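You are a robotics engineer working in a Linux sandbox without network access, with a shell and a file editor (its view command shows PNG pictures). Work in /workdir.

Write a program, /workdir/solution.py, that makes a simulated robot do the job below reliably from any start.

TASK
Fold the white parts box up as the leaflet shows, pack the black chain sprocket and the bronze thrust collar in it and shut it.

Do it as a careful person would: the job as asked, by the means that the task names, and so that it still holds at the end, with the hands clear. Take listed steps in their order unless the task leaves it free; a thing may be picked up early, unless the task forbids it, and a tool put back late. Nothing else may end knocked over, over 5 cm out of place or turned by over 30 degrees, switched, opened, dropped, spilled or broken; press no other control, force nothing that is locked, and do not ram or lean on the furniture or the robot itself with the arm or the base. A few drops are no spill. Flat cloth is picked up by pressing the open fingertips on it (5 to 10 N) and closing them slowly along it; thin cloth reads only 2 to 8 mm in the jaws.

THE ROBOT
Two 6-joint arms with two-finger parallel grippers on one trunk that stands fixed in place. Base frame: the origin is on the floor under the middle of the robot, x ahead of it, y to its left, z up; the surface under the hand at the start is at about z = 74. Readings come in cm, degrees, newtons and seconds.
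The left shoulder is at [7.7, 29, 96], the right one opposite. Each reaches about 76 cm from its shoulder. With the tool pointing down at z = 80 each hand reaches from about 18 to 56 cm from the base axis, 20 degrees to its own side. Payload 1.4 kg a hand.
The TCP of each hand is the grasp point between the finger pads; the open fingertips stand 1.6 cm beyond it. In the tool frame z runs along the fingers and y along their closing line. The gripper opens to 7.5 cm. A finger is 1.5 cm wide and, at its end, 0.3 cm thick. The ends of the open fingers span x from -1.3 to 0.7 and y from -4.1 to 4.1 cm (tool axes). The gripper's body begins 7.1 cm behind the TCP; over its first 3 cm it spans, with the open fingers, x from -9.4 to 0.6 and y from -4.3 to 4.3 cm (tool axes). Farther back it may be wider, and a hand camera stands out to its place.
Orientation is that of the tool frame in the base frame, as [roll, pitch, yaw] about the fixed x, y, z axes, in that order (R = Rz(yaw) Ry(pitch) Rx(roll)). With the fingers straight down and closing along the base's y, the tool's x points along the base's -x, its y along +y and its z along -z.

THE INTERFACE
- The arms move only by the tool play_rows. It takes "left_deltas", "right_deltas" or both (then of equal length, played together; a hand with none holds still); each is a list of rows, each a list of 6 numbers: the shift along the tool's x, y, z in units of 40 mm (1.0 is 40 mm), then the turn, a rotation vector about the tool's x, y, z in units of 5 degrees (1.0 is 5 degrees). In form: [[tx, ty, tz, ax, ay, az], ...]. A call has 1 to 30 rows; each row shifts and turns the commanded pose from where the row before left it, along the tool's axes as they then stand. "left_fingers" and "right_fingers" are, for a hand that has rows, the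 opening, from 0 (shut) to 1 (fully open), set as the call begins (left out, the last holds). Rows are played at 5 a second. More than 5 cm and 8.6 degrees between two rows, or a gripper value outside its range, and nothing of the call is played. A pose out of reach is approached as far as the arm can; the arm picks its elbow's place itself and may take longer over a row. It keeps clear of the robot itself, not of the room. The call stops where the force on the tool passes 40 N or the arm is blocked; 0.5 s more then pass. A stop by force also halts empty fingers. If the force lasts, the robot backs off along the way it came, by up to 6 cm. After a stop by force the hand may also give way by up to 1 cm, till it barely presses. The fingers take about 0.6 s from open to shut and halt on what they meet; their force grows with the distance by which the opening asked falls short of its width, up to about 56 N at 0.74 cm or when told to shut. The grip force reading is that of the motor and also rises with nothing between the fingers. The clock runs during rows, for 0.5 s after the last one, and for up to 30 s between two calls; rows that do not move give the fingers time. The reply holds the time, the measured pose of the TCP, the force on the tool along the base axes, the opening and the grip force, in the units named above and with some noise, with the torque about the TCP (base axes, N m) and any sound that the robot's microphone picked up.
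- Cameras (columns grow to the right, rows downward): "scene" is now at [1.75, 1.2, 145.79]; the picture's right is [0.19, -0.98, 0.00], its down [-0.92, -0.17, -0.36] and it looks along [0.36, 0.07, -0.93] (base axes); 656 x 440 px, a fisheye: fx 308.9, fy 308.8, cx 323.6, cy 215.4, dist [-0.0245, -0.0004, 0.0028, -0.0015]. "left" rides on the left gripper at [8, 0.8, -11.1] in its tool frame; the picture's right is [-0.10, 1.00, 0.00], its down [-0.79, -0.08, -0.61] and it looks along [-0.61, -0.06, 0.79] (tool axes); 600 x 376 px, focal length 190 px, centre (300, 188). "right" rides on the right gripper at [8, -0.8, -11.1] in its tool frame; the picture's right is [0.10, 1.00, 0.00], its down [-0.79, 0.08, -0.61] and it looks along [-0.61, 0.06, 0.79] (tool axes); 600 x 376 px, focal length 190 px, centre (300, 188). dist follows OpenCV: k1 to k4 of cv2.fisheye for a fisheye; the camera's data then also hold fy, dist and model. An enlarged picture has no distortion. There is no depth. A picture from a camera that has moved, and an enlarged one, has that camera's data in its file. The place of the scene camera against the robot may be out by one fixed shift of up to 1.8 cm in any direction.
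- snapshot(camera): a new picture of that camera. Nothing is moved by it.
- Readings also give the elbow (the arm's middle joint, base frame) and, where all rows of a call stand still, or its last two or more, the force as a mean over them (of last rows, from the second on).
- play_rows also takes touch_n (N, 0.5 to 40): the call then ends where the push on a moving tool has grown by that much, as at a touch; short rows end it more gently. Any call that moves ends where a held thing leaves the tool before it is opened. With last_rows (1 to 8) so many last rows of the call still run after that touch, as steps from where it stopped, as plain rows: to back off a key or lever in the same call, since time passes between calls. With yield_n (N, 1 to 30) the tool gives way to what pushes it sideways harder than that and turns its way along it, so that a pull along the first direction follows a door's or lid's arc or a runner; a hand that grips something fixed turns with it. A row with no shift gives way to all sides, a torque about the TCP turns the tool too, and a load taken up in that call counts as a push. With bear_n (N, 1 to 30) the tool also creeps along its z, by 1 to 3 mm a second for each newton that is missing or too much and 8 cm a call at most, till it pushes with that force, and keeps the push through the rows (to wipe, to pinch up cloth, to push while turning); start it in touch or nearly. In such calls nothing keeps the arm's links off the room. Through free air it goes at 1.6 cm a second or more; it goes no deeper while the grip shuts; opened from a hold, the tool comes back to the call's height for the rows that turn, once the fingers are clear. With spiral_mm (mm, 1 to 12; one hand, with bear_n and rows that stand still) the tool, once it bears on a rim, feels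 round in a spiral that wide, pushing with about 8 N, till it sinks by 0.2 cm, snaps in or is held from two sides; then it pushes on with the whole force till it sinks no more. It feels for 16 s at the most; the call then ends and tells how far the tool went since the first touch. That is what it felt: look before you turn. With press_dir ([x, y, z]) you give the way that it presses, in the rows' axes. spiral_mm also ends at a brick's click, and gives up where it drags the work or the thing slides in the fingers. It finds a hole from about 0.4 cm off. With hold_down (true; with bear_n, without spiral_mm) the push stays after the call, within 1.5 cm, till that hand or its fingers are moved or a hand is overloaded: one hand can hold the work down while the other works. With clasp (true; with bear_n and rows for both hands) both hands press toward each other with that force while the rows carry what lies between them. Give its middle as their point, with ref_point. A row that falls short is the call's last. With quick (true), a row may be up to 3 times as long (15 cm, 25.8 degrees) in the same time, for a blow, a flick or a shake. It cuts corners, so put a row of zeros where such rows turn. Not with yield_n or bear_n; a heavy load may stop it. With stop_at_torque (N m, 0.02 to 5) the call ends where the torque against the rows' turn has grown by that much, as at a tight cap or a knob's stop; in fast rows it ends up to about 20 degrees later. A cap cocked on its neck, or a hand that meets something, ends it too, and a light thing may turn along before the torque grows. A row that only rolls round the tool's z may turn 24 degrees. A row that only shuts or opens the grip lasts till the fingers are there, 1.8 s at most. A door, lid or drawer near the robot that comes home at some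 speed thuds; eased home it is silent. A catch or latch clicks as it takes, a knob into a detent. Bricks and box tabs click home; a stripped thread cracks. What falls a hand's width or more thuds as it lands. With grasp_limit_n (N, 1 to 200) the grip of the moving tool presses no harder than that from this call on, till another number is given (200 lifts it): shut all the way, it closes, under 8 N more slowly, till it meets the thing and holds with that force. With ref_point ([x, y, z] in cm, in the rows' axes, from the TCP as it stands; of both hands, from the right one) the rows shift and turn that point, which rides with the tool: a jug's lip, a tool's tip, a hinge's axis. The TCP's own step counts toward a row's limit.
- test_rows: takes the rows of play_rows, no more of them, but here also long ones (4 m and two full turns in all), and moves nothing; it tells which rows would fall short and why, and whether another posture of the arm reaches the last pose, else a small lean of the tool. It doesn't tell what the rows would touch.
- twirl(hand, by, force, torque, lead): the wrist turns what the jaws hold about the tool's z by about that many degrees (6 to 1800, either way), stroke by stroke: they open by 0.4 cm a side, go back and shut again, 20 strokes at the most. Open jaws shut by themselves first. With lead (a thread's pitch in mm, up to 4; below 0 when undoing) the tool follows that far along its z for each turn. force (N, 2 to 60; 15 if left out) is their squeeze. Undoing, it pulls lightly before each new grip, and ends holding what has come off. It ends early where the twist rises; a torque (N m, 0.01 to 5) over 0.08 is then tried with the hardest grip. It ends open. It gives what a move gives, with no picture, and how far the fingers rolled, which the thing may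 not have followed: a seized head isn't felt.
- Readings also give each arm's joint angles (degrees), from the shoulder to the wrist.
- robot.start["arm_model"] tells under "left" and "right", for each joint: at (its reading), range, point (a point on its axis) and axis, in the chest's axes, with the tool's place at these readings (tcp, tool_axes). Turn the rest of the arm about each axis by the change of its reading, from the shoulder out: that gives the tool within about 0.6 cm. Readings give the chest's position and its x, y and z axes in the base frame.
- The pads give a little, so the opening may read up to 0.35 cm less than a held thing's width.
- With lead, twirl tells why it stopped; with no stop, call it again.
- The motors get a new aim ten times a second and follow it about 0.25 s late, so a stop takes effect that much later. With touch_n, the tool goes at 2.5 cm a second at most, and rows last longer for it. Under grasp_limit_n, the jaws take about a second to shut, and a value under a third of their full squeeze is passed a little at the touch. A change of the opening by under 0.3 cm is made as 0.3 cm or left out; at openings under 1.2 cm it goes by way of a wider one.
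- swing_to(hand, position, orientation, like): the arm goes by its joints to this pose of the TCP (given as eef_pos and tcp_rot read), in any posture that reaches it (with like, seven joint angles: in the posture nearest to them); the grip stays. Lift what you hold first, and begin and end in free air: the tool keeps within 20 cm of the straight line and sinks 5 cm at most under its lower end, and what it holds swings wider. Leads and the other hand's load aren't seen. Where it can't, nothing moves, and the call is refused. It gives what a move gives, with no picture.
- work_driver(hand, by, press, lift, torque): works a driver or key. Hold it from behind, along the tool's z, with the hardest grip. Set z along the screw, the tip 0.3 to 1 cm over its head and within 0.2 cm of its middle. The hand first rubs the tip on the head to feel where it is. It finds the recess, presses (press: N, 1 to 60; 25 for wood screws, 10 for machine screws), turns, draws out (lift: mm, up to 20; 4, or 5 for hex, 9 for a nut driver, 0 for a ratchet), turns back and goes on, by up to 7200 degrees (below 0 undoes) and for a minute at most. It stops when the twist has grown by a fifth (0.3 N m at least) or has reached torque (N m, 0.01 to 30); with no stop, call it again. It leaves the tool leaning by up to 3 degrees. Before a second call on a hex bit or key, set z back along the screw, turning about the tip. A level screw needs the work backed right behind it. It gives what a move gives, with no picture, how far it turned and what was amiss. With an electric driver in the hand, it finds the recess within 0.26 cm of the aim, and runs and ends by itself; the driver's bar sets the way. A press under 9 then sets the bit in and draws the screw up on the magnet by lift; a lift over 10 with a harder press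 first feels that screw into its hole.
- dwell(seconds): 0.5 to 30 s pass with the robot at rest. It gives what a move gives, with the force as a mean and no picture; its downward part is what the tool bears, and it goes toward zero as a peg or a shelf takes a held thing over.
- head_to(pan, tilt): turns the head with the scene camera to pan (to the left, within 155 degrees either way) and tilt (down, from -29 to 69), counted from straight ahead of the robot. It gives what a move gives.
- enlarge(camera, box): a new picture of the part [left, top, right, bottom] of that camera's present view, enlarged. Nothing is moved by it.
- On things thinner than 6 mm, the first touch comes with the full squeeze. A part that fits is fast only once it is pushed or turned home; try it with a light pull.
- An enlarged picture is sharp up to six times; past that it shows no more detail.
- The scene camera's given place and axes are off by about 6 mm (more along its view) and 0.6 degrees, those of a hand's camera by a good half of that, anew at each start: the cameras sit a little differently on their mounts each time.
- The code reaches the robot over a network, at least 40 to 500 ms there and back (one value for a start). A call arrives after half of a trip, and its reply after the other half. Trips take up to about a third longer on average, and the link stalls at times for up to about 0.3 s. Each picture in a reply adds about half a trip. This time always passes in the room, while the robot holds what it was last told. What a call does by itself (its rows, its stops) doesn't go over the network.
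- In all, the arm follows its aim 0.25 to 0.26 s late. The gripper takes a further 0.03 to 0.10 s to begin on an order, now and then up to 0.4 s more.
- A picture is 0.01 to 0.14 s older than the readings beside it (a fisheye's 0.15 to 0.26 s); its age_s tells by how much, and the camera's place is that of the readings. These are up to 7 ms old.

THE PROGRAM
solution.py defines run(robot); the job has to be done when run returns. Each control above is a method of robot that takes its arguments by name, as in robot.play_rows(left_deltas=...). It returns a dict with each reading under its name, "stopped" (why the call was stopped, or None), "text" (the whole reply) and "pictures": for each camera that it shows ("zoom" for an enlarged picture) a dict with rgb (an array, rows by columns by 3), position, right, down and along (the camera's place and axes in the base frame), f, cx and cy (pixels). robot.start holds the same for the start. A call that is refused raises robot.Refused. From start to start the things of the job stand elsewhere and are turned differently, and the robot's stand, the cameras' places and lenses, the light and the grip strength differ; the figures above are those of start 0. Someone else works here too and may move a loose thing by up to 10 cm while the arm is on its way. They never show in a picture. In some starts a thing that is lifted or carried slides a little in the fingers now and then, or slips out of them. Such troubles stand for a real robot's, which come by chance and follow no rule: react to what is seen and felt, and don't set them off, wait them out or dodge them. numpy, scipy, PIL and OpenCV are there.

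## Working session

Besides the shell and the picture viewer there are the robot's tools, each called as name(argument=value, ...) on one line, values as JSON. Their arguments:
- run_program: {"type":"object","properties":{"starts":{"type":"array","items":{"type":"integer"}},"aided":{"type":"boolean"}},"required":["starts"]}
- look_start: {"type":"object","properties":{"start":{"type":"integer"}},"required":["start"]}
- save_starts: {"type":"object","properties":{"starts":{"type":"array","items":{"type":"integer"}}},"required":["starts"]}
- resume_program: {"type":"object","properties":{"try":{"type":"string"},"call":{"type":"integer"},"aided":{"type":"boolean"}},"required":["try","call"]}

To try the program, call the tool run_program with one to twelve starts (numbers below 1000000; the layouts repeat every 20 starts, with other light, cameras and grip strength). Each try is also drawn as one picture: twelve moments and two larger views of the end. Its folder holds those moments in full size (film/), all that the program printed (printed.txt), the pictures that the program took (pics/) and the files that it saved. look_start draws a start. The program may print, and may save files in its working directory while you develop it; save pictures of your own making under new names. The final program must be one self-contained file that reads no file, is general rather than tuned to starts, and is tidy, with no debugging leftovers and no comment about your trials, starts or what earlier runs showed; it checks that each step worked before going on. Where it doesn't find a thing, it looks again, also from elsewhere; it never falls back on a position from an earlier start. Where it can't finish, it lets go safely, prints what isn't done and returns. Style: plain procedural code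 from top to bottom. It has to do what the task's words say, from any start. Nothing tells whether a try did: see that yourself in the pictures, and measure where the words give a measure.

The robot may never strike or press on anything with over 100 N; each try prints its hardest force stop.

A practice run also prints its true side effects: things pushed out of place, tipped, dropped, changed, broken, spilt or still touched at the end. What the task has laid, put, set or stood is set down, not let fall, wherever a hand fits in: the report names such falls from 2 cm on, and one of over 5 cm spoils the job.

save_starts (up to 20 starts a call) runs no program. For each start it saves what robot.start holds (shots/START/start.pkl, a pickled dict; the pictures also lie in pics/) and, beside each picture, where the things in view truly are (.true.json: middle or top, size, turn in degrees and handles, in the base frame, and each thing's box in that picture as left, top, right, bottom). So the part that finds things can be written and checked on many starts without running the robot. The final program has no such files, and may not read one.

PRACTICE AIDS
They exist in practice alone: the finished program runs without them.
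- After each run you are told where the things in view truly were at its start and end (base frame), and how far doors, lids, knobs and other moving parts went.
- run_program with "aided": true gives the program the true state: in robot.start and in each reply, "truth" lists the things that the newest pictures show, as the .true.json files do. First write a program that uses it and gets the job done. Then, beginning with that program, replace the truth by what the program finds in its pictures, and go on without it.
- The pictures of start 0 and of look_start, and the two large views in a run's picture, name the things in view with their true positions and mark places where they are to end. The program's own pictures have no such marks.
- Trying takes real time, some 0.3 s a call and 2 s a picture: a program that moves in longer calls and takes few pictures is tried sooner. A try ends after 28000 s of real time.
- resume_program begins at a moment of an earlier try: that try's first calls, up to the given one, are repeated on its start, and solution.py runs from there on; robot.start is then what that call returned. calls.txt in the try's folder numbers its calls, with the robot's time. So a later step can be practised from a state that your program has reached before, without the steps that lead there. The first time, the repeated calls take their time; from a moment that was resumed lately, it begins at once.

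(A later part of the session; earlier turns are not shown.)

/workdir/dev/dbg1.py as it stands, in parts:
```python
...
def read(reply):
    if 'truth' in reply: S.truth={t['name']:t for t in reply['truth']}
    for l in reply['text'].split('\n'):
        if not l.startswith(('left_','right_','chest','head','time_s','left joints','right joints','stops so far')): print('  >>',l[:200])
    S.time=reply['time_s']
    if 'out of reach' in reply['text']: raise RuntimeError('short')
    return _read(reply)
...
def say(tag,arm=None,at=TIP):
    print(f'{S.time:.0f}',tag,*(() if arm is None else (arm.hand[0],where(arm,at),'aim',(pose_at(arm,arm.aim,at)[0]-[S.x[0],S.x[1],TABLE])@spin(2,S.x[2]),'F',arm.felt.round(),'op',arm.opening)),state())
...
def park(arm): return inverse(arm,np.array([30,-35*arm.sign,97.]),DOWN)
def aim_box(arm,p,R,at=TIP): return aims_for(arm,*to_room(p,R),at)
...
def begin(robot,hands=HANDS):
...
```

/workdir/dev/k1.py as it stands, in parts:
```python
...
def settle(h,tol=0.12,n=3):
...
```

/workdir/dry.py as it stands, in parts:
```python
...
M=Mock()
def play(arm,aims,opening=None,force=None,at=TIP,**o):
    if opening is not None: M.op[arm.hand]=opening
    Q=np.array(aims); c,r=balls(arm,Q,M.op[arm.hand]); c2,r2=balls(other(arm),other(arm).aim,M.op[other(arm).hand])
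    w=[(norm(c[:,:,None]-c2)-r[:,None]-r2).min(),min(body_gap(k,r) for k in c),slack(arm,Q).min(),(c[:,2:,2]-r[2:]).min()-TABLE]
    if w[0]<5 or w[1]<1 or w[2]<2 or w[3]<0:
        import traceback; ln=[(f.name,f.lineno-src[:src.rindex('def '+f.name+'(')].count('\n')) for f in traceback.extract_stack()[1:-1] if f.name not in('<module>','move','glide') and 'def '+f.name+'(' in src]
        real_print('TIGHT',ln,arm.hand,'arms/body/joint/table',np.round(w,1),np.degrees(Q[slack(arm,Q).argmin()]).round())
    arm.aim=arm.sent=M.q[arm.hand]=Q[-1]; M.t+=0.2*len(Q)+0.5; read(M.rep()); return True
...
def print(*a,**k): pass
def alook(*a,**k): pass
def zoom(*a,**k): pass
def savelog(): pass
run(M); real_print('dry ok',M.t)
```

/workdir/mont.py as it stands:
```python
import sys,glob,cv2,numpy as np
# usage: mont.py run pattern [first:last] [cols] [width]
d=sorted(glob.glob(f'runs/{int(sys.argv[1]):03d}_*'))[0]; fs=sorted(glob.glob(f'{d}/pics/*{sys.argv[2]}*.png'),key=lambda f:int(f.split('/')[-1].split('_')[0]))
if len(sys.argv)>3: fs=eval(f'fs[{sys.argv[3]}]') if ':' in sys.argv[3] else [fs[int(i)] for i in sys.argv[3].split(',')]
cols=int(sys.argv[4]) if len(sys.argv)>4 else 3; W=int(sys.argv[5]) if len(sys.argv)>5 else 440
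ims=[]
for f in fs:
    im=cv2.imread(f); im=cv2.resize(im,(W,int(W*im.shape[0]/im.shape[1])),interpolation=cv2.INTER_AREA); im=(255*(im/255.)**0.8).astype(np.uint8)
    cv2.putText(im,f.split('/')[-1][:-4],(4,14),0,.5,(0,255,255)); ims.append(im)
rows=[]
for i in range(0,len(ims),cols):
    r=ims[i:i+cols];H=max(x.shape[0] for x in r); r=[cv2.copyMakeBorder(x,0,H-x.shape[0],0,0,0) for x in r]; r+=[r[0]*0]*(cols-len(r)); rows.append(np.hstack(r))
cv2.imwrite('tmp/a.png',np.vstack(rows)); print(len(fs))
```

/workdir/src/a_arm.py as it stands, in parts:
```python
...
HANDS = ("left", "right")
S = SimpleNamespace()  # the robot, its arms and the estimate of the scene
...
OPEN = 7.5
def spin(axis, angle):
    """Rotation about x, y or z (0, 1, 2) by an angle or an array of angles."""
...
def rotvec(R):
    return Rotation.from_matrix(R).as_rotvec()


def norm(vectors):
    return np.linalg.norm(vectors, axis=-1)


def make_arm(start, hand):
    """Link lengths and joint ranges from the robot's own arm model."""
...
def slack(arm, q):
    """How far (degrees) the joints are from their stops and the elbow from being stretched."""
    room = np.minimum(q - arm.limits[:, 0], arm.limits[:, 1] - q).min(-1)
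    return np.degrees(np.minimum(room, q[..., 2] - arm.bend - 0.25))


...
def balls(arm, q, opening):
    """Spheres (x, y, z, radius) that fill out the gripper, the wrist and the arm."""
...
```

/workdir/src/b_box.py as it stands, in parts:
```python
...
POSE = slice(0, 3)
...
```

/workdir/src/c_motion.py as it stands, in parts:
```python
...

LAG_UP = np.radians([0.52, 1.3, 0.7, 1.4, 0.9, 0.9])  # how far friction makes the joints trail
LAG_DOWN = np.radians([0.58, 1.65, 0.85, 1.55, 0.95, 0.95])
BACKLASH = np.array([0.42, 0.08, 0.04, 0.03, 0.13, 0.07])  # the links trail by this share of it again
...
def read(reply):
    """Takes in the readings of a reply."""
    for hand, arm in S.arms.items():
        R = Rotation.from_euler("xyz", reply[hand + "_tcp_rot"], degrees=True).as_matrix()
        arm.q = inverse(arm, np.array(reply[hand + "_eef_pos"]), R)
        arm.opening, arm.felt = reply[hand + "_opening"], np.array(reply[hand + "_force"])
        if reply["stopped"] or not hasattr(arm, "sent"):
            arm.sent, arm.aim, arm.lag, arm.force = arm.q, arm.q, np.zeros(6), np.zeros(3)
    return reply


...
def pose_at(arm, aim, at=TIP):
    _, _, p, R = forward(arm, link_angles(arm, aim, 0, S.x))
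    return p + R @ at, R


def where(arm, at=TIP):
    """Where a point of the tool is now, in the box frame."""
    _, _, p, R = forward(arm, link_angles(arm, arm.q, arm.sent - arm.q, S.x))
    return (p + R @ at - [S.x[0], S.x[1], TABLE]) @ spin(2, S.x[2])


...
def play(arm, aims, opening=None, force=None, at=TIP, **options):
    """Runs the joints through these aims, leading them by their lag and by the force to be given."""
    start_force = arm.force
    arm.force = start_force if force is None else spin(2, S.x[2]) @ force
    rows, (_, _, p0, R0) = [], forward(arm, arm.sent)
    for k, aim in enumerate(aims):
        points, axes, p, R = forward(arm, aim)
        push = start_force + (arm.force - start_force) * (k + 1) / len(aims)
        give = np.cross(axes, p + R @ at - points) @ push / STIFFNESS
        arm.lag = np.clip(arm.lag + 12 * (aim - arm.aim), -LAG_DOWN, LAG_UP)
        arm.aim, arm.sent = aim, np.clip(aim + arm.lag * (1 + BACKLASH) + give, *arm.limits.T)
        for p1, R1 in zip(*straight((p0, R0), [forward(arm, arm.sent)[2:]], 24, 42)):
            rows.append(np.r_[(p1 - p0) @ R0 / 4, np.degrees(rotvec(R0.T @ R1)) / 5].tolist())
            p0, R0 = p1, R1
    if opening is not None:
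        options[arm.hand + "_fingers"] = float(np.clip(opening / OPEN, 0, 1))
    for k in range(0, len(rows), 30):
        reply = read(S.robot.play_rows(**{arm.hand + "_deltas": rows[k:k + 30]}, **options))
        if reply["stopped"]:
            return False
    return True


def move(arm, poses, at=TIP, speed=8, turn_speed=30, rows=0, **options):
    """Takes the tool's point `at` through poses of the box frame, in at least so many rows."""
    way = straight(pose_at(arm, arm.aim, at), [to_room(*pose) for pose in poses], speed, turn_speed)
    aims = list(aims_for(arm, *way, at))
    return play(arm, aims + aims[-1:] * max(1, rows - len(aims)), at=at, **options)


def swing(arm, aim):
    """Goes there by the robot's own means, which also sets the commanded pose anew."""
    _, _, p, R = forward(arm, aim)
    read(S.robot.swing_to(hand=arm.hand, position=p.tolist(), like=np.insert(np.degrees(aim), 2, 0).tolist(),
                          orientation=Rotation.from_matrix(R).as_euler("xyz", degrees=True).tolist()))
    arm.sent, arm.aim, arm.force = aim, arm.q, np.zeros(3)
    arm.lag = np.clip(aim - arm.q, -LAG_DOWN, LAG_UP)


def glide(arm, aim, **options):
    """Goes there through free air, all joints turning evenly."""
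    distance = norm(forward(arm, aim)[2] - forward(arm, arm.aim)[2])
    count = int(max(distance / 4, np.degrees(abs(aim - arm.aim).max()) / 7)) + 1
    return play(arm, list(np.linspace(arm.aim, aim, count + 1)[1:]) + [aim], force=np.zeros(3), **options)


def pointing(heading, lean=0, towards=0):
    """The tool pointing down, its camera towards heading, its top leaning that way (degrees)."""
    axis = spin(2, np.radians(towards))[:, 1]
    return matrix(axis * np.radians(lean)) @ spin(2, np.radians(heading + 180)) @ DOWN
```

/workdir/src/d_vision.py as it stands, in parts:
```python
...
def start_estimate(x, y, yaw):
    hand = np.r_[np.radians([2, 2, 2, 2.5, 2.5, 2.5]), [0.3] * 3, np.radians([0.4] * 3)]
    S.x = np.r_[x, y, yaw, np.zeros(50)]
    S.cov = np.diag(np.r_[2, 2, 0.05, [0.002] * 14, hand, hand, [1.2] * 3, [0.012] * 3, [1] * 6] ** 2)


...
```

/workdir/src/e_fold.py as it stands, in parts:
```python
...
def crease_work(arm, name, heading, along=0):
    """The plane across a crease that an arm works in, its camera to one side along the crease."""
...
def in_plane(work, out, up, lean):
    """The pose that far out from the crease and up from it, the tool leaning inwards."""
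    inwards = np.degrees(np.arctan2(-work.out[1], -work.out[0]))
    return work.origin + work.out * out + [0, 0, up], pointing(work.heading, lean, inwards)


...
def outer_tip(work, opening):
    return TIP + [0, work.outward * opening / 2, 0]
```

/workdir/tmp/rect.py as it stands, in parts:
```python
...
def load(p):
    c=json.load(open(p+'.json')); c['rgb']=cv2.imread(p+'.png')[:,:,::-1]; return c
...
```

run_program(starts=[0], aided=true)

```text
start 0: the program ran to its end; ended at 140 s after 78 calls; force stops 0; side effects: none; picture: runs/025_start0/film.png
truly, at the start (base frame, cm): white parts box middle [39.0, 14.9, 74.1], turned 6.0 degrees; black chain sprocket middle [40.5, -20.7, 74.8], turned -58.0 degrees; white parts box inside top [39.0, 15.1, 74.3], turned 6.0 degrees; bronze thrust collar middle [61.5, -8.5, 74.8], turned -108.0 degrees; white parts box left side middle [28.7, 13.7, 74.1], turned to -0.0 degrees (shut 90.0, open 0.0); white parts box inner wall middle [40.9, -1.6, 74.1], turned to -0.0 degrees (shut 90.0, open 0.0); white parts box left front ear middle [29.8, 3.5, 74.1], turned to -0.0 degrees (shut 90.0, open 0.0); white parts box wall top middle [40.5, 1.5, 74.1], turned to -0.0 degrees (shut 90.0, open 0.0); white parts box left back ear middle [27.6, 23.9, 74.1], turned to 0.0 degrees (shut 90.0, open 0.0); white parts box front wall middle [40.2, 4.5, 74.1], turned to -0.0 degrees (shut 90.0, open 0.0); white parts box back wall middle [37.9, 25.3, 74.1], turned to -0.0 degrees (shut 90.0, open 0.0); white parts box right side middle [49.4, 16.0, 74.1], turned to -0.0 degrees (shut 90.0, open 0.0); white parts box right front ear middle [50.5, 5.8, 74.1], turned to -0.0 degrees (shut 90.0, open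 0.0); white parts box left lid wing middle [27.5, 34.4, 74.1], turned to 0.0 degrees (shut 90.0, open 0.0); white parts box right back ear middle [48.2, 26.2, 74.1], turned to 0.0 degrees (shut 90.0, open 0.0); white parts box lid middle [36.8, 35.1, 74.1], turned to 0.0 degrees (shut 90.0, open 0.0)
truly, at the end (base frame, cm): white parts box middle [31.1, 20.6, 74.2], turned -2.0 degrees; black chain sprocket middle [40.5, -20.7, 74.8], turned -58.0 degrees; white parts box inside top [31.1, 20.8, 74.3], turned -2.0 degrees; bronze thrust collar middle [61.5, -8.5, 74.8], turned -108.0 degrees; white parts box right side middle [41.5, 20.2, 74.5], turned to 8.0 degrees (shut 90.0, open 0.0); white parts box right back ear middle [41.9, 30.5, 74.5], turned to 0.0 degrees (shut 90.0, open 0.0); white parts box right front ear middle [41.1, 10.0, 74.5], turned to -0.0 degrees (shut 90.0, open 0.0); white parts box back wall middle [31.5, 31.1, 74.2], turned to -0.0 degrees (shut 90.0, open 0.0); white parts box front wall middle [30.7, 10.2, 74.2], turned to -0.0 degrees (shut 90.0, open 0.0); white parts box wall top middle [30.6, 7.1, 74.2], turned to 0.0 degrees (shut 90.0, open 0.0); white parts box left side middle [20.7, 21.0, 74.2], turned to 0.0 degrees (shut 90.0, open 0.0); white parts box inner wall middle [30.5, 4.1, 74.2], turned to 0.0 degrees (shut 90.0, open 0.0); white parts box right lid wing middle [41.2, 40.9, 74.2], turned to 0.0 degrees (shut 90.0, open 0.0); white parts box left back ear middle [21.1, 31.3, 74.2], turned to 0.0 degrees (shut 90.0, open 0.0); white parts box left front ear middle [20.3, 10.8, 74.2], turned to 0.0 degrees (shut 90.0, open 0.0); white parts box lid middle [31.9, 40.9, 74.1], turned to 0.0 degrees (shut 90.0, open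 0.0)
truly, parts that move: white parts box left side turns from 90 (shut) to 0 (open) degrees: -0 at the start, -0 to -0 on the way, 0 at the end; white parts box inner wall turns from 90 (shut) to 0 (open) degrees: -0 at the start, -0 to -0 on the way, 0 at the end; white parts box left front ear turns from 90 (shut) to 0 (open) degrees: -0 at the start, -0 to -0 on the way, 0 at the end; white parts box wall top turns from 90 (shut) to 0 (open) degrees: -0 at the start, -0 to -0 on the way, 0 at the end; white parts box left back ear turns from 90 (shut) to 0 (open) degrees: 0 at the start, 0 to 0 on the way, 0 at the end; white parts box front wall turns from 90 (shut) to 0 (open) degrees: -0 at the start, -0 to 0.1 on the way, -0 at the end; white parts box back wall turns from 90 (shut) to 0 (open) degrees: -0 at the start, -0 to -0 on the way, -0 at the end; white parts box right side turns from 90 (shut) to 0 (open) degrees: -0 at the start, -0 to 9 on the way, 8 at the end
nched 0.6 l [ 8.4  -0.07  4.81] aim [ 8.52 -0.    5.  ] F [ 7. -1. -2.] op 0.43 s+=9 B[34.5, 20.2, 74.2],2,0
71 bent 110 l [ 6.   -0.34  4.71] aim [ 6.   -0.    4.68] F [ 5. -1. -2.] op 0.0 s+=9 B[34.5, 20.2, 74.2],2,0
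74 back 80 l [8.48 0.39 4.86] aim [ 8.5 -0.   4.9] F [-5.  1.  1.] op 0.0 s+=9 B[34.5, 20.2, 74.2],2,0
76 free l [8.76 0.22 7.35] aim [ 8.97 -0.    7.54] F [-1. -1. -3.] op 4.0 s+=9 B[34.5, 20.2, 74.2],2,0
  look l 70 95 dpose [0.06 0.04] -0.3 tip [-0.06  0.02 -0.  ] {}
  look l 67 84 dpose [ 0.16 -0.01] -0.2 tip [-0.1   0.03  0.  ] {}
80 under l [13.58  0.09  0.2 ] aim [12.91 -0.    0.24] F [ 7. -0. -1.] op 4.0 s+=9 B[34.5, 20.2, 74.2],2,0
83 pinched 0.6 l [8.24 0.09 4.79] aim [ 8.52 -0.    4.97] F [ 5. -0. -2.] op 0.0 s+=9 B[33.2, 20.3, 74.2],1,0
85 bent 110 l [ 6.05 -0.19  4.68] aim [ 6.01 -0.    4.66] F [ 4. -1. -2.] op 0.0 s+=9 B[33.2, 20.3, 74.2],1,0
108 back 80 l [8.47 0.28 4.81] aim [ 8.5  -0.    4.87] F [-6.  2.  1.] op 0.0 s+=9 B[33.2, 20.3, 74.2],1,0
110 free l [8.82 0.15 7.36] aim [ 8.97 -0.    7.54] F [-1. -0. -2.] op 4.0 s+=9 B[33.2, 20.3, 74.2],1,0
  look l 68 95 dpose [0.09 0.05] -0.5 tip [-0.09  0.05  0.  ] {}
  look l 69 84 dpose [0.18 0.04] -0.5 tip [-0.09  0.01  0.  ] {}
114 under l [13.7  -0.01  0.2 ] aim [12.92 -0.    0.24] F [ 8. -0.  0.] op 4.0 s+=9 B[33.2, 20.3, 74.2],1,0
116 pinched 0.6 l [ 8.38 -0.02  4.89] aim [ 8.52 -0.    5.  ] F [ 7. -0. -2.] op 0.68 s+=8 B[32.1, 20.5, 74.2],0,0
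120 bent 130 l [ 4.32 -0.03  3.41] aim [4.54 0.   3.85] F [2. 0. 3.] op 0.0 s+=8 B[32.1, 20.5, 74.2],0,0
122 back 85 l [8.02 0.33 4.92] aim [ 8.09 -0.    4.95] F [-6.  1.  1.] op 0.0 s+=8 B[32.1, 20.5, 74.2],0,0
125 free l [8.31 0.2  7.56] aim [ 8.32 -0.    7.63] F [-1. -0. -2.] op 4.0 s+=8 B[32.1, 20.5, 74.2],0,0
  look l 67 93 dpose [-0.   0.1] -0.4 tip [ 0.   -0.03 -0.  ] {}
  look l 58 70 dpose [0.13 0.12] -0.4 tip [-0.13 -0.03 -0.01] {}
129 under l [13.59 -0.24  0.36] aim [12.97 -0.    0.24] F [ 6. -0. -1.] op 4.0 s+=4 B[31.4, 20.6, 74.2],-2,0
131 pinched 0.6 l [7.93 0.07 5.09] aim [ 8.1  -0.    5.07] F [ 4. -1. -2.] op 1.01 s+=8 B[31.1, 20.6, 74.2],-2,0
134 bent 142 l [3.52 0.15 2.64] aim [3.82 0.   3.13] F [ 1. -1.  3.] op 0.0 s+=8 B[31.1, 20.6, 74.2],-2,0
137 back 95 l [7.15 0.21 4.89] aim [ 7.24 -0.    4.98] F [-4.  1. -1.] op 0.0 s+=8 B[31.1, 20.6, 74.2],-2,0
140 free l [6.91 0.02 7.77] aim [ 7.01 -0.    7.63] F [ 1.  2. -2.] op 4.0 s+=8 B[31.1, 20.6, 74.2],-2,0
  look l 62 85 dpose [0.03 0.21] -0.7 tip [-0.   -0.12 -0.02] {}
```

```bash
cd /workdir; head -32 runs/025_start0/printed.txt | cut -c1-200; python3 mont.py 025 left 4:10 3 500
```

```text
  look l 191 191 dpose [ 0. -0.] -0.0 tip [0.32 0.32 0.98] {}
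  look l 82 91 dpose [0.01 0.  ] -0.1 tip [-0.07 -0.06 -0.06] {}
lag [ 0.69 -1.32  0.87 -1.29  1.49 -1.12] [ 0.52 -1.65  0.7  -1.55  0.9  -0.95]
  look l 122 124 dpose [ 0.11 -0.09] -0.1 tip [-0.09  0.1  -0.05] {}
29 pressed l [ 0.05 -0.41  0.66] aim [ 0.01 -0.    0.29] F [-2.  1. 16.] op 7.49  B[39.0, 14.9, 74.1],6,0
31 dragged l [ 3.84 -2.51  1.05] aim [0.01 0.   0.29] F [ 3. -5.  8.] op 7.45  B[37.3, 19.6, 74.1],5,0
  look l 165 165 dpose [-0.02  0.  ] -0.5 tip [ 0.01 -0.04 -0.  ] {}
34 up l [-3.99  1.81  8.07] aim [-3.69  2.3   7.98] F [-0. -1. -2.] op 7.49  B[36.9, 20.0, 74.2],5,0
  look l 65 79 dpose [ 0.14 -0.02] -0.5 tip [-0.13  0.   -0.13] {}
40 above l [ 6.93 -0.29  1.41] aim [ 6.58 -0.    1.34] F [0. 0. 2.] op 7.49  B[36.9, 20.0, 74.2],5,0
44 squeeze l [ 7.46 -0.35  0.47] aim [ 6.86 -0.    0.27] F [ 0.  0. 17.] op 5.94  B[37.1, 20.0, 74.1],5,0
47 lifted l [6.9  0.06 0.51] aim [7.9  0.   1.62] F [ 0.  0. 18.] op 2.63 s+=9 B[37.0, 20.0, 74.1],5,0
50 free l [6.49 0.19 4.1 ] aim [ 6.58 -0.    4.14] F [-5.  2.  1.] op 7.49 s+=9 B[36.8, 20.1, 74.2],4,0
  look l 51 51 dpose [ 0.04 -0.1 ] 0.1 tip [0.2  0.04 0.  ] {}
  look l 78 96 dpose [ 0.32 -0.13] 0.0 tip [-0.26  0.05 -0.04] {}
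55 under l [13.21  0.11  0.2 ] aim [12.84 -0.    0.24] F [ 9. -1. -0.] op 4.0 s+=9 B[36.8, 20.1, 74.2],4,0
57 pinched 0.7 l [8.69 0.09 4.66] aim [ 8.92 -0.    4.83] F [ 7. -1. -1.] op 1.01 s+=9 B[35.5, 20.2, 74.2],3,0
59 bent 90 l [ 7.72 -0.24  4.81] aim [ 7.66 -0.    4.89] F [ 7. -1. -2.] op 0.0 s+=9 B[35.5, 20.2, 74.2],3,0
60 back 75 l [8.82 0.32 4.81] aim [ 8.89 -0.    4.73] F [-8.  2.  1.] op 0.0 s+=9 B[35.5, 20.2, 74.2],3,0
63 free l [9.4  0.14 7.39] aim [ 9.61 -0.    7.4 ] F [-8.  2.  0.] op 4.0 s+=9 B[35.5, 20.2, 74.2],3,0
  look l 68 94 dpose [ 0.33 -0.05] -0.1 tip [-0.32  0.08 -0.01] {}
  look l 68 83 dpose [ 0.27 -0.04] 0.0 tip [ 0.05 -0.04  0.  ] {}
67 under l [13.45 -0.06  0.18] aim [12.92 -0.    0.24] F [ 7. -1. -1.] op 4.0 s+=9 B[35.5, 20.2, 74.2],3,0
69 pinched 0.6 l [ 8.4  -0.07  4.81] aim [ 8.52 -0.    5.  ] F [ 7. -1. -2.] op 0.43 s+=9 B[34.5, 20.2, 74.2],2,0
71 bent 110 l [ 6.   -0.34  4.71] aim [ 6.   -0.    4.68] F [ 5. -1. -2.] op 0.0 s+=9 B[34.5, 20.2, 74.2],2,0
74 back 80 l [8.48 0.39 4.86] aim [ 8.5 -0.   4.9] F [-5.  1.  1.] op 0.0 s+=9 B[34.5, 20.2, 74.2],2,0
76 free l [8.76 0.22 7.35] aim [ 8.97 -0.    7.54] F [-1. -1. -3.] op 4.0 s+=9 B[34.5, 20.2, 74.2],2,0
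  look l 70 95 dpose [0.06 0.04] -0.3 tip [-0.06  0.02 -0.  ] {}
  look l 67 84 dpose [ 0.16 -0.01] -0.2 tip [-0.1   0.03  0.  ] {}
80 under l [13.58  0.09  0.2 ] aim [12.91 -0.    0.24] F [ 7. -0. -1.] op 4.0 s+=9 B[34.5, 20.2, 74.2],2,0
83 pinched 0.6 l [8.24 0.09 4.79] aim [ 8.52 -0.    4.97] F [ 5. -0. -2.] op 0.0 s+=9 B[33.2, 20.3, 74.2],1,0
85 bent 110 l [ 6.05 -0.19  4.68] aim [ 6.01 -0.    4.66] F [ 4. -1. -2.] op 0.0 s+=9 B[33.2, 20.3, 74.2],1,0
6
```

View /workdir/tmp/a.png

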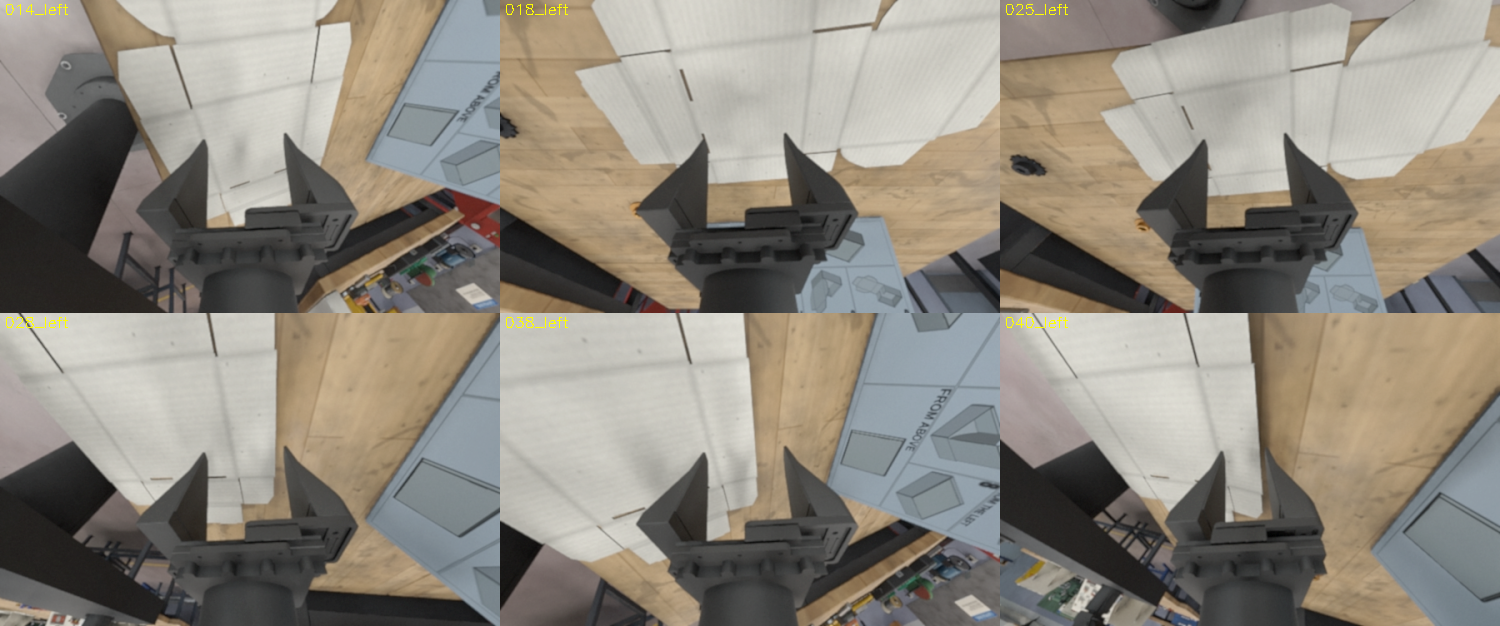

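```bash
cd /workdir; cat >> dev/dbg1.py <<'E'
JLOG=[]
_play=play
def play(arm,aims,**k):
    q0=arm.q; s0=arm.sent; r=_play(arm,aims,**k); JLOG.append((arm.hand,np.array(aims),q0,s0,arm.sent,arm.q,arm.lag,arm.force)); return r
def savej(): pickle.dump(JLOG,open('j.pkl','wb'))
E
cat <<'E' | ./b.sh
def run(robot):
    S.robot=robot; S.arms={h:make_arm(robot.start,h) for h in HANDS}; read(robot.start); start_estimate(0,0,0)
    for arm in S.arms.values(): swing(arm,park(arm))
    rng=np.random.default_rng(1)
    for arm in S.arms.values():
        s=-arm.sign; k=0
        while k<9:
            p=np.array([rng.uniform(26,42),s*rng.uniform(5,28),8.]); R=pointing(180-s*rng.uniform(0,100),rng.uniform(0,40),rng.uniform(0,360)); a=aim_box(arm,p,R)
            c,r=balls(arm,a,7.5)
            if slack(arm,a)<12 or (c[:,0]-r)[c[:,2]-r<90].min()<20 or c[:,0].max()>50: continue
            k+=1; glide(arm,a)
            for step,v in ((3,8),(1,4),(0.3,4)):
                d=rng.normal(size=3); p=p+d/norm(d)*step; move(arm,[(p,R)],speed=v)
            play(arm,[arm.aim]*3)
        glide(arm,park(arm))
    savej()
E
sed -i 's/^def savelog(): pass/def savelog(): pass\ndef savej(): pass/; s/^def play(arm,aims,opening=None,force=None,at=TIP,\*\*o):/def play(arm,aims,opening=None,force=None,at=TIP,**o):/' dry.py; python3 dry.py 0
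```

```text
dry ok 114.59999999999991
```

run_program(starts=[0,13])

```text
start 0: the program ran to its end; ended at 134 s after 94 calls; force stops 0; side effects: none; picture: runs/026_start0/film.png
truly, at the start (base frame, cm): white parts box middle [39.0, 14.9, 74.1], turned 6.0 degrees; black chain sprocket middle [40.5, -20.7, 74.8], turned -58.0 degrees; white parts box inside top [39.0, 15.1, 74.3], turned 6.0 degrees; bronze thrust collar middle [61.5, -8.5, 74.8], turned -108.0 degrees; white parts box left side middle [28.7, 13.7, 74.1], turned to -0.0 degrees (shut 90.0, open 0.0); white parts box inner wall middle [40.9, -1.6, 74.1], turned to -0.0 degrees (shut 90.0, open 0.0); white parts box left front ear middle [29.8, 3.5, 74.1], turned to -0.0 degrees (shut 90.0, open 0.0); white parts box wall top middle [40.5, 1.5, 74.1], turned to -0.0 degrees (shut 90.0, open 0.0); white parts box left back ear middle [27.6, 23.9, 74.1], turned to 0.0 degrees (shut 90.0, open 0.0); white parts box front wall middle [40.2, 4.5, 74.1], turned to -0.0 degrees (shut 90.0, open 0.0); white parts box back wall middle [37.9, 25.3, 74.1], turned to -0.0 degrees (shut 90.0, open 0.0); white parts box right side middle [49.4, 16.0, 74.1], turned to -0.0 degrees (shut 90.0, open 0.0); white parts box right front ear middle [50.5, 5.8, 74.1], turned to -0.0 degrees (shut 90.0, open 0.0); white parts box left lid wing middle [27.5, 34.4, 74.1], turned to 0.0 degrees (shut 90.0, open 0.0); white parts box right back ear middle [48.2, 26.2, 74.1], turned to 0.0 degrees (shut 90.0, open 0.0); white parts box lid middle [36.8, 35.1, 74.1], turned to 0.0 degrees (shut 90.0, open 0.0)
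truly, at the end (base frame, cm): white parts box middle [39.0, 14.9, 74.1], turned 6.0 degrees; black chain sprocket middle [40.5, -20.7, 74.8], turned -58.0 degrees; white parts box inside top [39.0, 15.1, 74.3], turned 6.0 degrees; bronze thrust collar middle [61.5, -8.5, 74.8], turned -108.0 degrees; white parts box left lid wing middle [27.5, 34.4, 74.1], turned to 0.0 degrees (shut 90.0, open 0.0); white parts box lid middle [36.8, 35.1, 74.1], turned to 0.0 degrees (shut 90.0, open 0.0); white parts box lid flap middle [35.7, 44.5, 74.1], turned to 0.0 degrees (shut 90.0, open 0.0); white parts box left back ear middle [27.6, 23.9, 74.1], turned to 0.0 degrees (shut 90.0, open 0.0); white parts box back wall middle [37.9, 25.3, 74.1], turned to -0.0 degrees (shut 90.0, open 0.0); white parts box right lid wing middle [46.0, 36.4, 74.1], turned to 0.0 degrees (shut 90.0, open 0.0); white parts box right back ear middle [48.2, 26.2, 74.1], turned to 0.0 degrees (shut 90.0, open 0.0); white parts box left side middle [28.7, 13.7, 74.1], turned to -0.0 degrees (shut 90.0, open 0.0); white parts box right side middle [49.4, 16.0, 74.1], turned to -0.0 degrees (shut 90.0, open 0.0); white parts box left front ear middle [29.8, 3.5, 74.1], turned to -0.0 degrees (shut 90.0, open 0.0); white parts box front wall middle [40.2, 4.5, 74.1], turned to -0.0 degrees (shut 90.0, open 0.0); white parts box inner wall middle [40.9, -1.6, 74.1], turned to -0.0 degrees (shut 90.0, open 0.0)
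truly, parts that move: white parts box left side turns from 90 (shut) to 0 (open) degrees: -0 at the start, -0 to -0 on the way, -0 at the end; white parts box inner wall turns from 90 (shut) to 0 (open) degrees: -0 at the start, -0 to -0 on the way, -0 at the end; white parts box left front ear turns from 90 (shut) to 0 (open) degrees: -0 at the start, -0 to -0 on the way, -0 at the end; white parts box wall top turns from 90 (shut) to 0 (open) degrees: -0 at the start, -0 to -0 on the way, -0 at the end; white parts box left back ear turns from 90 (shut) to 0 (open) degrees: 0 at the start, 0 to 0 on the way, 0 at the end; white parts box front wall turns from 90 (shut) to 0 (open) degrees: -0 at the start, -0 to -0 on the way, -0 at the end; white parts box back wall turns from 90 (shut) to 0 (open) degrees: -0 at the start, -0 to -0 on the way, -0 at the end; white parts box right side turns from 90 (shut) to 0 (open) degrees: -0 at the start, -0 to -0 on the way, -0 at the end

start 13: the program ran to its end; ended at 151 s after 94 calls; force stops 0; side effects: none; picture: runs/026_start13/film.png
truly, at the start (base frame, cm): white parts box middle [39.6, 19.6, 74.1], turned -4.0 degrees; black chain sprocket middle [48.2, -5.5, 74.8], turned -56.0 degrees; white parts box inside top [39.7, 19.8, 74.3], turned -4.0 degrees; bronze thrust collar middle [44.9, -15.3, 74.8], turned 146.0 degrees; white parts box left side middle [29.3, 20.3, 74.1], turned to -0.0 degrees (shut 90.0, open 0.0); white parts box left back ear middle [30.0, 30.6, 74.1], turned to 0.0 degrees (shut 90.0, open 0.0); white parts box back wall middle [40.4, 30.0, 74.1], turned to -0.0 degrees (shut 90.0, open 0.0); white parts box left front ear middle [28.6, 10.1, 74.1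], turned to -0.0 degrees (shut 90.0, open 0.0); white parts box front wall middle [38.9, 9.2, 74.1], turned to -0.0 degrees (shut 90.0, open 0.0); white parts box wall top middle [38.7, 6.1, 74.1], turned to -0.0 degrees (shut 90.0, open 0.0); white parts box right side middle [50.0, 18.9, 74.1], turned to -0.0 degrees (shut 90.0, open 0.0); white parts box right back ear middle [50.7, 29.1, 74.1], turned to 0.0 degrees (shut 90.0, open 0.0); white parts box left lid wing middle [31.8, 40.8, 74.1], turned to 0.0 degrees (shut 90.0, open 0.0); white parts box inner wall middle [38.5, 3.1, 74.1], turned to -0.0 degrees (shut 90.0, open 0.0); white parts box lid middle [41.1, 39.9, 74.1], turned to 0.0 degrees (shut 90.0, open 0.0); white parts box right front ear middle [49.3, 8.6, 74.1], turned to -0.0 degrees (shut 90.0, open 0.0)
truly, at the end (base frame, cm): white parts box middle [39.6, 19.6, 74.1], turned -4.0 degrees; black chain sprocket middle [48.2, -5.5, 74.8], turned -56.0 degrees; white parts box inside top [39.7, 19.8, 74.3], turned -4.0 degrees; bronze thrust collar middle [44.9, -15.3, 74.8], turned 146.0 degrees; white parts box left back ear middle [30.0, 30.6, 74.1], turned to 0.0 degrees (shut 90.0, open 0.0); white parts box left lid wing middle [31.8, 40.8, 74.1], turned to 0.0 degrees (shut 90.0, open 0.0); white parts box back wall middle [40.4, 30.0, 74.1], turned to -0.0 degrees (shut 90.0, open 0.0); white parts box lid middle [41.1, 39.9, 74.1], turned to 0.0 degrees (shut 90.0, open 0.0); white parts box left side middle [29.3, 20.3, 74.1], turned to -0.0 degrees (shut 90.0, open 0.0); white parts box lid flap middle [41.7, 49.3, 74.1], turned to 0.0 degrees (shut 90.0, open 0.0); white parts box right lid wing middle [50.4, 39.5, 74.1],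 turned to 0.0 degrees (shut 90.0, open 0.0); white parts box right back ear middle [50.7, 29.1, 74.1], turned to 0.0 degrees (shut 90.0, open 0.0); white parts box left front ear middle [28.6, 10.1, 74.1], turned to -0.0 degrees (shut 90.0, open 0.0); white parts box right side middle [50.0, 18.9, 74.1], turned to -0.0 degrees (shut 90.0, open 0.0); white parts box front wall middle [38.9, 9.2, 74.1], turned to -0.0 degrees (shut 90.0, open 0.0); white parts box wall top middle [38.7, 6.1, 74.1], turned to -0.0 degrees (shut 90.0, open 0.0)
truly, parts that move: white parts box left side turns from 90 (shut) to 0 (open) degrees: -0 at the start, -0 to -0 on the way, -0 at the end; white parts box left back ear turns from 90 (shut) to 0 (open) degrees: 0 at the start, 0 to 0 on the way, 0 at the end; white parts box back wall turns from 90 (shut) to 0 (open) degrees: -0 at the start, -0 to -0 on the way, -0 at the end; white parts box left front ear turns from 90 (shut) to 0 (open) degrees: -0 at the start, -0 to -0 on the way, -0 at the end; white parts box front wall turns from 90 (shut) to 0 (open) degrees: -0 at the start, -0 to -0 on the way, -0 at the end; white parts box wall top turns from 90 (shut) to 0 (open) degrees: -0 at the start, -0 to -0 on the way, -0 at the end; white parts box right side turns from 90 (shut) to 0 (open) degrees: -0 at the start, -0 to -0 on the way, -0 at the end; white parts box right back ear turns from 90 (shut) to 0 (open) degrees: 0 at the start, 0 to 0 on the way, 0 at the end
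```

```bash
cd /workdir; cat > tmp/t4.py <<'E'
import pickle,numpy as np
np.set_printoptions(precision=2,suppress=True,linewidth=200)
for run in ('026_start0','026_start13'):
    J=pickle.load(open(f'runs/{run}/j.pkl','rb'))
    for h in ('left','right'):
        D=[j for j in J if j[0]==h]
        lag=np.degrees([j[4]-j[5] for j in D]); dq=np.degrees([j[5]-j[2] for j in D]); n=len(D)
        print(run,h)
        for i in range(6):
            s=f' J{i+1}'
            for lo,hi in ((5,999),(0.8,5),(0.15,0.8)):
                for sg in (1,-1):
                    k=(sg*dq[:,i]>lo)&(sg*dq[:,i]<=hi); s+=f'  {lag[k,i].mean():5.2f}±{lag[k,i].std():.2f}({k.sum():2d})' if k.any() else ' '*16
                s+=' |'
            print(s,' creep',np.abs(dq[4::5,i]).mean().round(2))
J=pickle.load(open('runs/026_start0/j.pkl','rb'))
for j in J[:15]: print(len(j[1]),'dsent',np.degrees(j[4]-j[3]),'dq',np.degrees(j[5]-j[2]),'lag',np.degrees(j[4]-j[5]))
E
python3 tmp/t4.py
```

```text
026_start0 left
 J1   0.14±0.17( 3)  -0.40±0.17( 6) |   0.43±0.10( 6)  -0.44±0.13(13) |   0.41±0.22( 4)  -0.42±0.14( 3) |  creep 0.02
 J2   1.14±0.20( 4)  -1.39±0.28( 4) |   0.97±0.17(10)  -1.38±0.23(11) |   1.12±0.23( 5)  -0.90±0.43( 2) |  creep 0.03
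 J3   0.89±0.22( 7)  -1.13±0.13( 5) |   0.81±0.15( 6)  -1.19±0.14( 4) |   0.90±0.14( 5)  -1.06±0.20( 5) |  creep 0.05
 J4   1.15±0.21( 8)  -1.19±0.22( 7) |   1.09±0.14( 8)  -1.11±0.17( 9) |                  -1.11±0.16( 4) |  creep 0.05
 J5   1.41±0.16( 5)  -1.46±0.14( 4) |   1.23±0.00( 1)                 |   1.12±0.05( 3)  -0.65±0.84( 6) |  creep 0.02
 J6   1.19±0.13( 4)  -1.18±0.12( 5) |   0.86±0.19( 6)  -0.95±0.13( 9) |   0.84±0.17( 5)  -0.73±0.11( 5) |  creep 0.02
026_start0 right
 J1   0.22±0.14( 4)  -0.39±0.12( 5) |   0.34±0.14( 9)  -0.41±0.08( 8) |   0.35±0.07( 7)  -0.43±0.09( 4) |  creep 0.01
 J2   1.30±0.19( 7)  -0.99±0.08( 4) |   1.25±0.10( 9)  -1.34±0.30( 8) |   1.15±0.02( 2)  -1.46±0.34( 6) |  creep 0.08
 J3   0.76±0.23( 5)  -1.21±0.22( 5) |   0.75±0.15( 6)  -1.17±0.24( 5) |   0.72±0.16( 6)  -1.12±0.00( 1) |  creep 0.06
 J4   1.30±0.18( 4)  -1.38±0.20( 9) |   1.06±0.26( 6)  -1.23±0.15(10) |   0.76±0.23( 3)  -1.11±0.17( 5) |  creep 0.03
 J5   1.23±0.14( 5)  -1.31±0.13( 3) |   1.15±0.13( 2)  -1.06±0.04( 2) |   0.85±0.50( 6)  -0.99±0.12( 9) |  creep 0.02
 J6   1.08±0.21( 5)  -1.21±0.10( 5) |   0.89±0.15(10)  -1.05±0.09( 3) |   0.92±0.09( 4)  -1.02±0.13( 6) |  creep 0.04
026_start13 left
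 J1   0.08±0.17( 3)  -0.30±0.17( 6) |   0.43±0.15( 6)  -0.41±0.20(10) |   0.70±0.17( 4)  -0.55±0.23( 4) |  creep 0.03
 J2   1.16±0.16( 4)  -1.53±0.18( 4) |   1.06±0.26( 9)  -1.57±0.36(11) |   1.23±0.20( 6)  -1.89±0.00( 1) |  creep 0.04
 J3   1.00±0.33( 7)  -1.16±0.16( 5) |   0.96±0.26( 7)  -1.04±0.26( 5) |   0.83±0.21( 7)  -0.98±0.27( 2) |  creep 0.04
 J4   1.40±0.38( 8)  -1.40±0.22( 6) |   1.27±0.29( 6)  -1.38±0.44(11) |   1.40±0.16( 2)  -1.59±0.15( 3) |  creep 0.03
 J5   1.24±0.11( 5)  -1.27±0.20( 4) |   1.02±0.03( 2)                 |   1.08±0.21( 2)  -0.95±0.06( 5) |  creep 0.01
 J6   0.81±0.23( 4)  -1.01±0.30( 6) |   0.75±0.27( 8)  -0.75±0.18( 8) |   0.98±0.25( 3)  -0.83±0.16( 5) |  creep 0.04
026_start13 right
 J1   0.21±0.14( 4)  -0.65±0.26( 5) |   0.37±0.16(11)  -0.57±0.21( 9) |   0.37±0.14( 5)  -0.77±0.06( 2) |  creep 0.03
 J2   1.25±0.15( 6)  -1.14±0.41( 4) |   1.06±0.17(10)  -1.49±0.52( 8) |   1.16±0.20( 3)  -1.84±0.56( 5) |  creep 0.07
 J3   0.98±0.17( 5)  -0.94±0.33( 5) |   0.74±0.53( 7)  -0.90±0.16( 6) |   0.51±0.77( 7)   1.72±0.00( 1) |  creep 0.1
 J4   1.53±0.19( 4)  -1.62±0.52( 9) |   1.37±0.51( 5)  -1.37±0.19( 8) |   1.43±0.16( 4)  -1.24±0.28( 7) |  creep 0.13
 J5   0.91±0.13( 5)  -1.06±0.10( 3) |   1.06±0.06( 2)  -0.93±0.09( 2) |   0.53±0.31( 4)  -0.84±0.22(10) |  creep 0.04
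 J6   1.00±0.27( 5)  -1.25±0.18( 4) |   0.90±0.18(10)  -1.11±0.34( 7) |   0.59±0.46( 6)  -1.05±0.13( 3) |  creep 0.04
8 dsent [ -4.18  11.54  26.8  -45.61 -38.72 -16.45] dq [ -3.87   9.48  27.19 -45.35 -36.95 -16.28] lag [-0.41  1.06  0.57 -1.25 -1.63 -1.28]
3 dsent [ 5.52 -4.55 -5.19  4.93  2.67  6.89] dq [ 4.62 -2.64 -3.32  2.44 -0.18  4.53] lag [ 0.49 -0.85 -1.29  1.25  1.23  1.09]
3 dsent [-2.48  4.89 -2.47  1.43 -2.22 -3.11] dq [-1.41  2.81 -2.41  1.61 -0.1  -1.08] lag [-0.57  1.23 -1.36  1.07 -0.89 -0.94]
2 dsent [ 2.05  0.24 -0.15 -3.5   1.17  2.59] dq [ 1.    0.21 -0.26 -1.26  0.09  0.98] lag [ 0.48  1.27 -1.25 -1.16  0.19  0.67]
3 dsent [0. 0. 0. 0. 0. 0.] dq [ 0.01 -0.01  0.03 -0.13 -0.03  0.02] lag [ 0.46  1.28 -1.28 -1.04  0.21  0.65]
6 dsent [29.17  5.45 -6.59 13.06 21.9  27.09] dq [29.39  5.67 -6.64 10.94 20.8  26.41] lag [ 0.24  1.05 -1.24  1.09  1.32  1.33]
3 dsent [ 1.16 -3.78  8.77 -9.89  0.02  1.21] dq [ 1.02 -1.17  6.77 -7.63  0.22  1.58] lag [ 0.38 -1.55  0.76 -1.17  1.12  0.96]
3 dsent [-2.38  5.   -1.76 -1.43 -0.2  -2.83] dq [-1.48  2.68 -0.09 -1.6  -0.02 -1.02] lag [-0.52  0.77 -0.91 -1.    0.93 -0.85]
2 dsent [ 1.79 -3.55  2.37 -0.46  0.05  2.22] dq [ 0.8  -1.3   0.64 -0.47 -0.08  0.41] lag [ 0.48 -1.49  0.83 -0.98  1.06  0.96]
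3 dsent [0. 0. 0. 0. 0. 0.] dq [ 0.02 -0.01  0.02 -0.01  0.    0.02] lag [ 0.45 -1.48  0.81 -0.97  1.06  0.93]
7 dsent [ -4.96 -15.67   9.7    7.81  20.43 -43.79] dq [ -4.2  -16.04   9.69   5.68  19.95 -41.75] lag [-0.31 -1.11  0.82  1.15  1.54 -1.11]
3 dsent [-6.06 -3.78  1.68  1.72 -2.35 -6.07] dq [-5.68 -3.63  1.47  1.75 -0.03 -6.1 ] lag [-0.69 -1.26  1.02  1.12 -0.78 -1.09]
3 dsent [ 2.05  5.33  0.17 -5.33  0.33  2.47] dq [ 0.79  3.15  0.31 -3.01  0.    0.49] lag [ 0.56  0.92  0.88 -1.2  -0.45  0.88]
2 dsent [-1.41  0.52  0.27 -0.79 -0.05 -1.08] dq [-0.29  0.43  0.33 -1.04  0.02  0.01] lag [-0.55  1.01  0.82 -0.95 -0.53 -0.2 ]
3 dsent [0. 0. 0. 0. 0. 0.] dq [-0.02  0.01  0.02 -0.03 -0.   -0.02] lag [-0.53  1.    0.8  -0.93 -0.53 -0.18]
```

```bash
cd /workdir; python3 - <<'E'
s=open('src/c_motion.py').read()
s=s.replace("[0.52, 1.3, 0.7, 1.4, 0.9, 0.9]","[0.42, 1.12, 0.85, 1.25, 1.1, 0.9]").replace("[0.58, 1.65, 0.85, 1.55, 0.95, 0.95]","[0.45, 1.45, 1.05, 1.3, 1.1, 1.0]")
s=s.replace("arm.sent, arm.aim, arm.lag, arm.force = arm.q, arm.q, np.zeros(6), np.zeros(3)","arm.sent = arm.aim = arm.q\n            arm.lag, arm.trim, arm.force = np.zeros(6), np.zeros(6), np.zeros(3)")
s=s.replace("""        arm.aim, arm.sent = aim, np.clip(aim + arm.lag * (1 + BACKLASH) + give, *arm.limits.T)
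""","""        arm.trim = arm.trim * np.exp(-2 * norm(aim - arm.aim))
        arm.aim, arm.sent = aim, np.clip(aim + arm.lag * (1 + BACKLASH) + arm.trim + give, *arm.limits.T)
""")
s=s.replace("arm.sent, arm.aim, arm.force = aim, arm.q, np.zeros(3)","arm.sent, arm.aim, arm.trim, arm.force = aim, arm.q, np.zeros(6), np.zeros(3)")
s=s.replace('''def swing(arm, aim):''','''def settle(arm, tolerance=0.12):
    """In free air, works off what friction has left between the tool and its aim."""
    for _ in range(4):
        aim = arm.aim + BACKLASH * np.clip(arm.sent - arm.q, -0.03, 0.03)
        (p0, R0), (p1, R1) = pose_at(arm, arm.q), pose_at(arm, aim)
        if norm(p1 - p0) < tolerance and norm(rotvec(R0.T @ R1)) < 0.012:
            return
        miss = np.where(abs(aim - arm.q) > 0.0015, aim - arm.q, 0)
        lag = np.select([miss > 0, miss < 0], [LAG_UP, -LAG_DOWN], arm.lag)
        arm.trim, arm.lag = arm.trim + np.clip(miss, -0.01, 0.01) * (lag == arm.lag), lag
        play(arm, [arm.aim] * 2)


def swing(arm, aim):''')
open('src/c_motion.py','w').write(s)
E
cat > tmp/ops1.py <<'E'
def drag(arm,goal,heading=180,v=0,F=6):
    R=pointing(heading)
    glide(arm,aim_box(arm,[0,v,8],R),opening=OPEN); alook(arm)
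    move(arm,[([0,v,1.0],R)]); settle(arm); move(arm,[([0,v,.3],R)],force=[0,0,-F],rows=3,speed=3); say('pressed',arm)
    d=np.r_[goal[:2]-S.x[:2],0]; S.x[POSE]=goal[0],goal[1],np.radians(goal[2]); d=d@spin(2,S.x[2])/norm(d)
    arm.force=spin(2,S.x[2])@(d*F*0.6+[0,0,-F])
    move(arm,[([0,v,.3],R)],speed=8,turn_speed=20); say('dragged',arm)
    move(arm,[([0,v,.3],R)],force=[0,0,-F],rows=2); say('dragged',arm)
    move(arm,[([0,v,.5],R)],force=[0,0,0],rows=2); move(arm,[([0,v,8],R)]); alook(arm); say('up',arm)
def lift(w,tops=(12,25,40),limit=5,F=20,l0=-3,clear=0.6):
    arm=w.arm; inner=lambda op:outer_tip(w,-op); d=OPEN-w.length-clear; gap=w.length+d
    print('LIFT',w.name,limit,F,l0)
    glide(arm,aim_box(arm,*in_plane(w,-d,4,l0),inner(OPEN)),opening=OPEN); alook(arm)
    move(arm,[in_plane(w,-d,1.0,l0)],inner(OPEN)); settle(arm); say('above',arm,inner(OPEN))
    P=lambda a:in_plane(w,-d,0.15,a)
    move(arm,[P(l0)],inner(OPEN),speed=3,force=[0,0,-F/3],rows=3)
    move(arm,[P(l0)],inner(OPEN),speed=3,force=[0,0,-F],rows=3); say('pressed',arm,inner(OPEN)); print('   outer',where(arm,inner(-OPEN)))
    move(arm,[P(l0)],inner(gap),rows=8,opening=0,grasp_limit_n=limit); say('squeeze',arm,inner(arm.opening))
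    for top in tops:
        move(arm,[P(top)],inner(gap-.2),turn_speed=25); say('lifted %d'%top,arm,inner(arm.opening))
    move(arm,[P(top)],inner(OPEN),opening=OPEN,force=[0,0,-5],rows=3,grasp_limit_n=200)
    move(arm,[in_plane(w,-d,4,top/2)],inner(OPEN),force=[0,0,0]); say('free',arm,inner(OPEN))
def flatten(w):
    arm=w.arm
    move(arm,[in_plane(w,w.length-1.5,5,0)],opening=0); move(arm,[in_plane(w,w.length-1.5,.15,0)],force=[0,0,-8]); move(arm,[in_plane(w,w.length-1.5,5,0)],force=[0,0,0]); say('flat')
E
cat tmp/ops1.py - <<'E' | ./b.sh
def run(robot):
    begin(robot,['left']); arm=S.arms['left']
    drag(arm,(33,14,0))
    lift(crease_work(arm,('side',1),90),limit=5)
    lift(crease_work(arm,('side',-1),90),limit=10)
    lift(crease_work(arm,('wing',1),90,22),limit=5,l0=-5)
    lift(crease_work(arm,('wing',-1),90,22),limit=7,l0=-5,F=26)
    lift(crease_work(arm,'flap',180),limit=3,l0=-5)
    lift(crease_work(arm,'inner',180),limit=7,l0=-5)
    savelog()
E
python3 dry.py 0
```

```text
TIGHT [('run', 5), ('lift', 4)] left arms/body/joint/table [33.3  0.3 38.9  6. ] [ 52.  13. 136.  28.  92. -38.]
TIGHT [('run', 5), ('lift', 5)] left arms/body/joint/table [35.   0.3 37.   3. ] [ 52.  19. 138.  21.  92. -38.]
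TIGHT [('run', 5), ('lift', 7)] left arms/body/joint/table [35.4  0.3 36.7  2.1] [ 52.  21. 138.  18.  92. -38.]
TIGHT [('run', 5), ('lift', 8)] left arms/body/joint/table [35.5  0.3 36.7  2.1] [ 52.  21. 138.  18.  92. -38.]
dry ok 112.9999999999999
```

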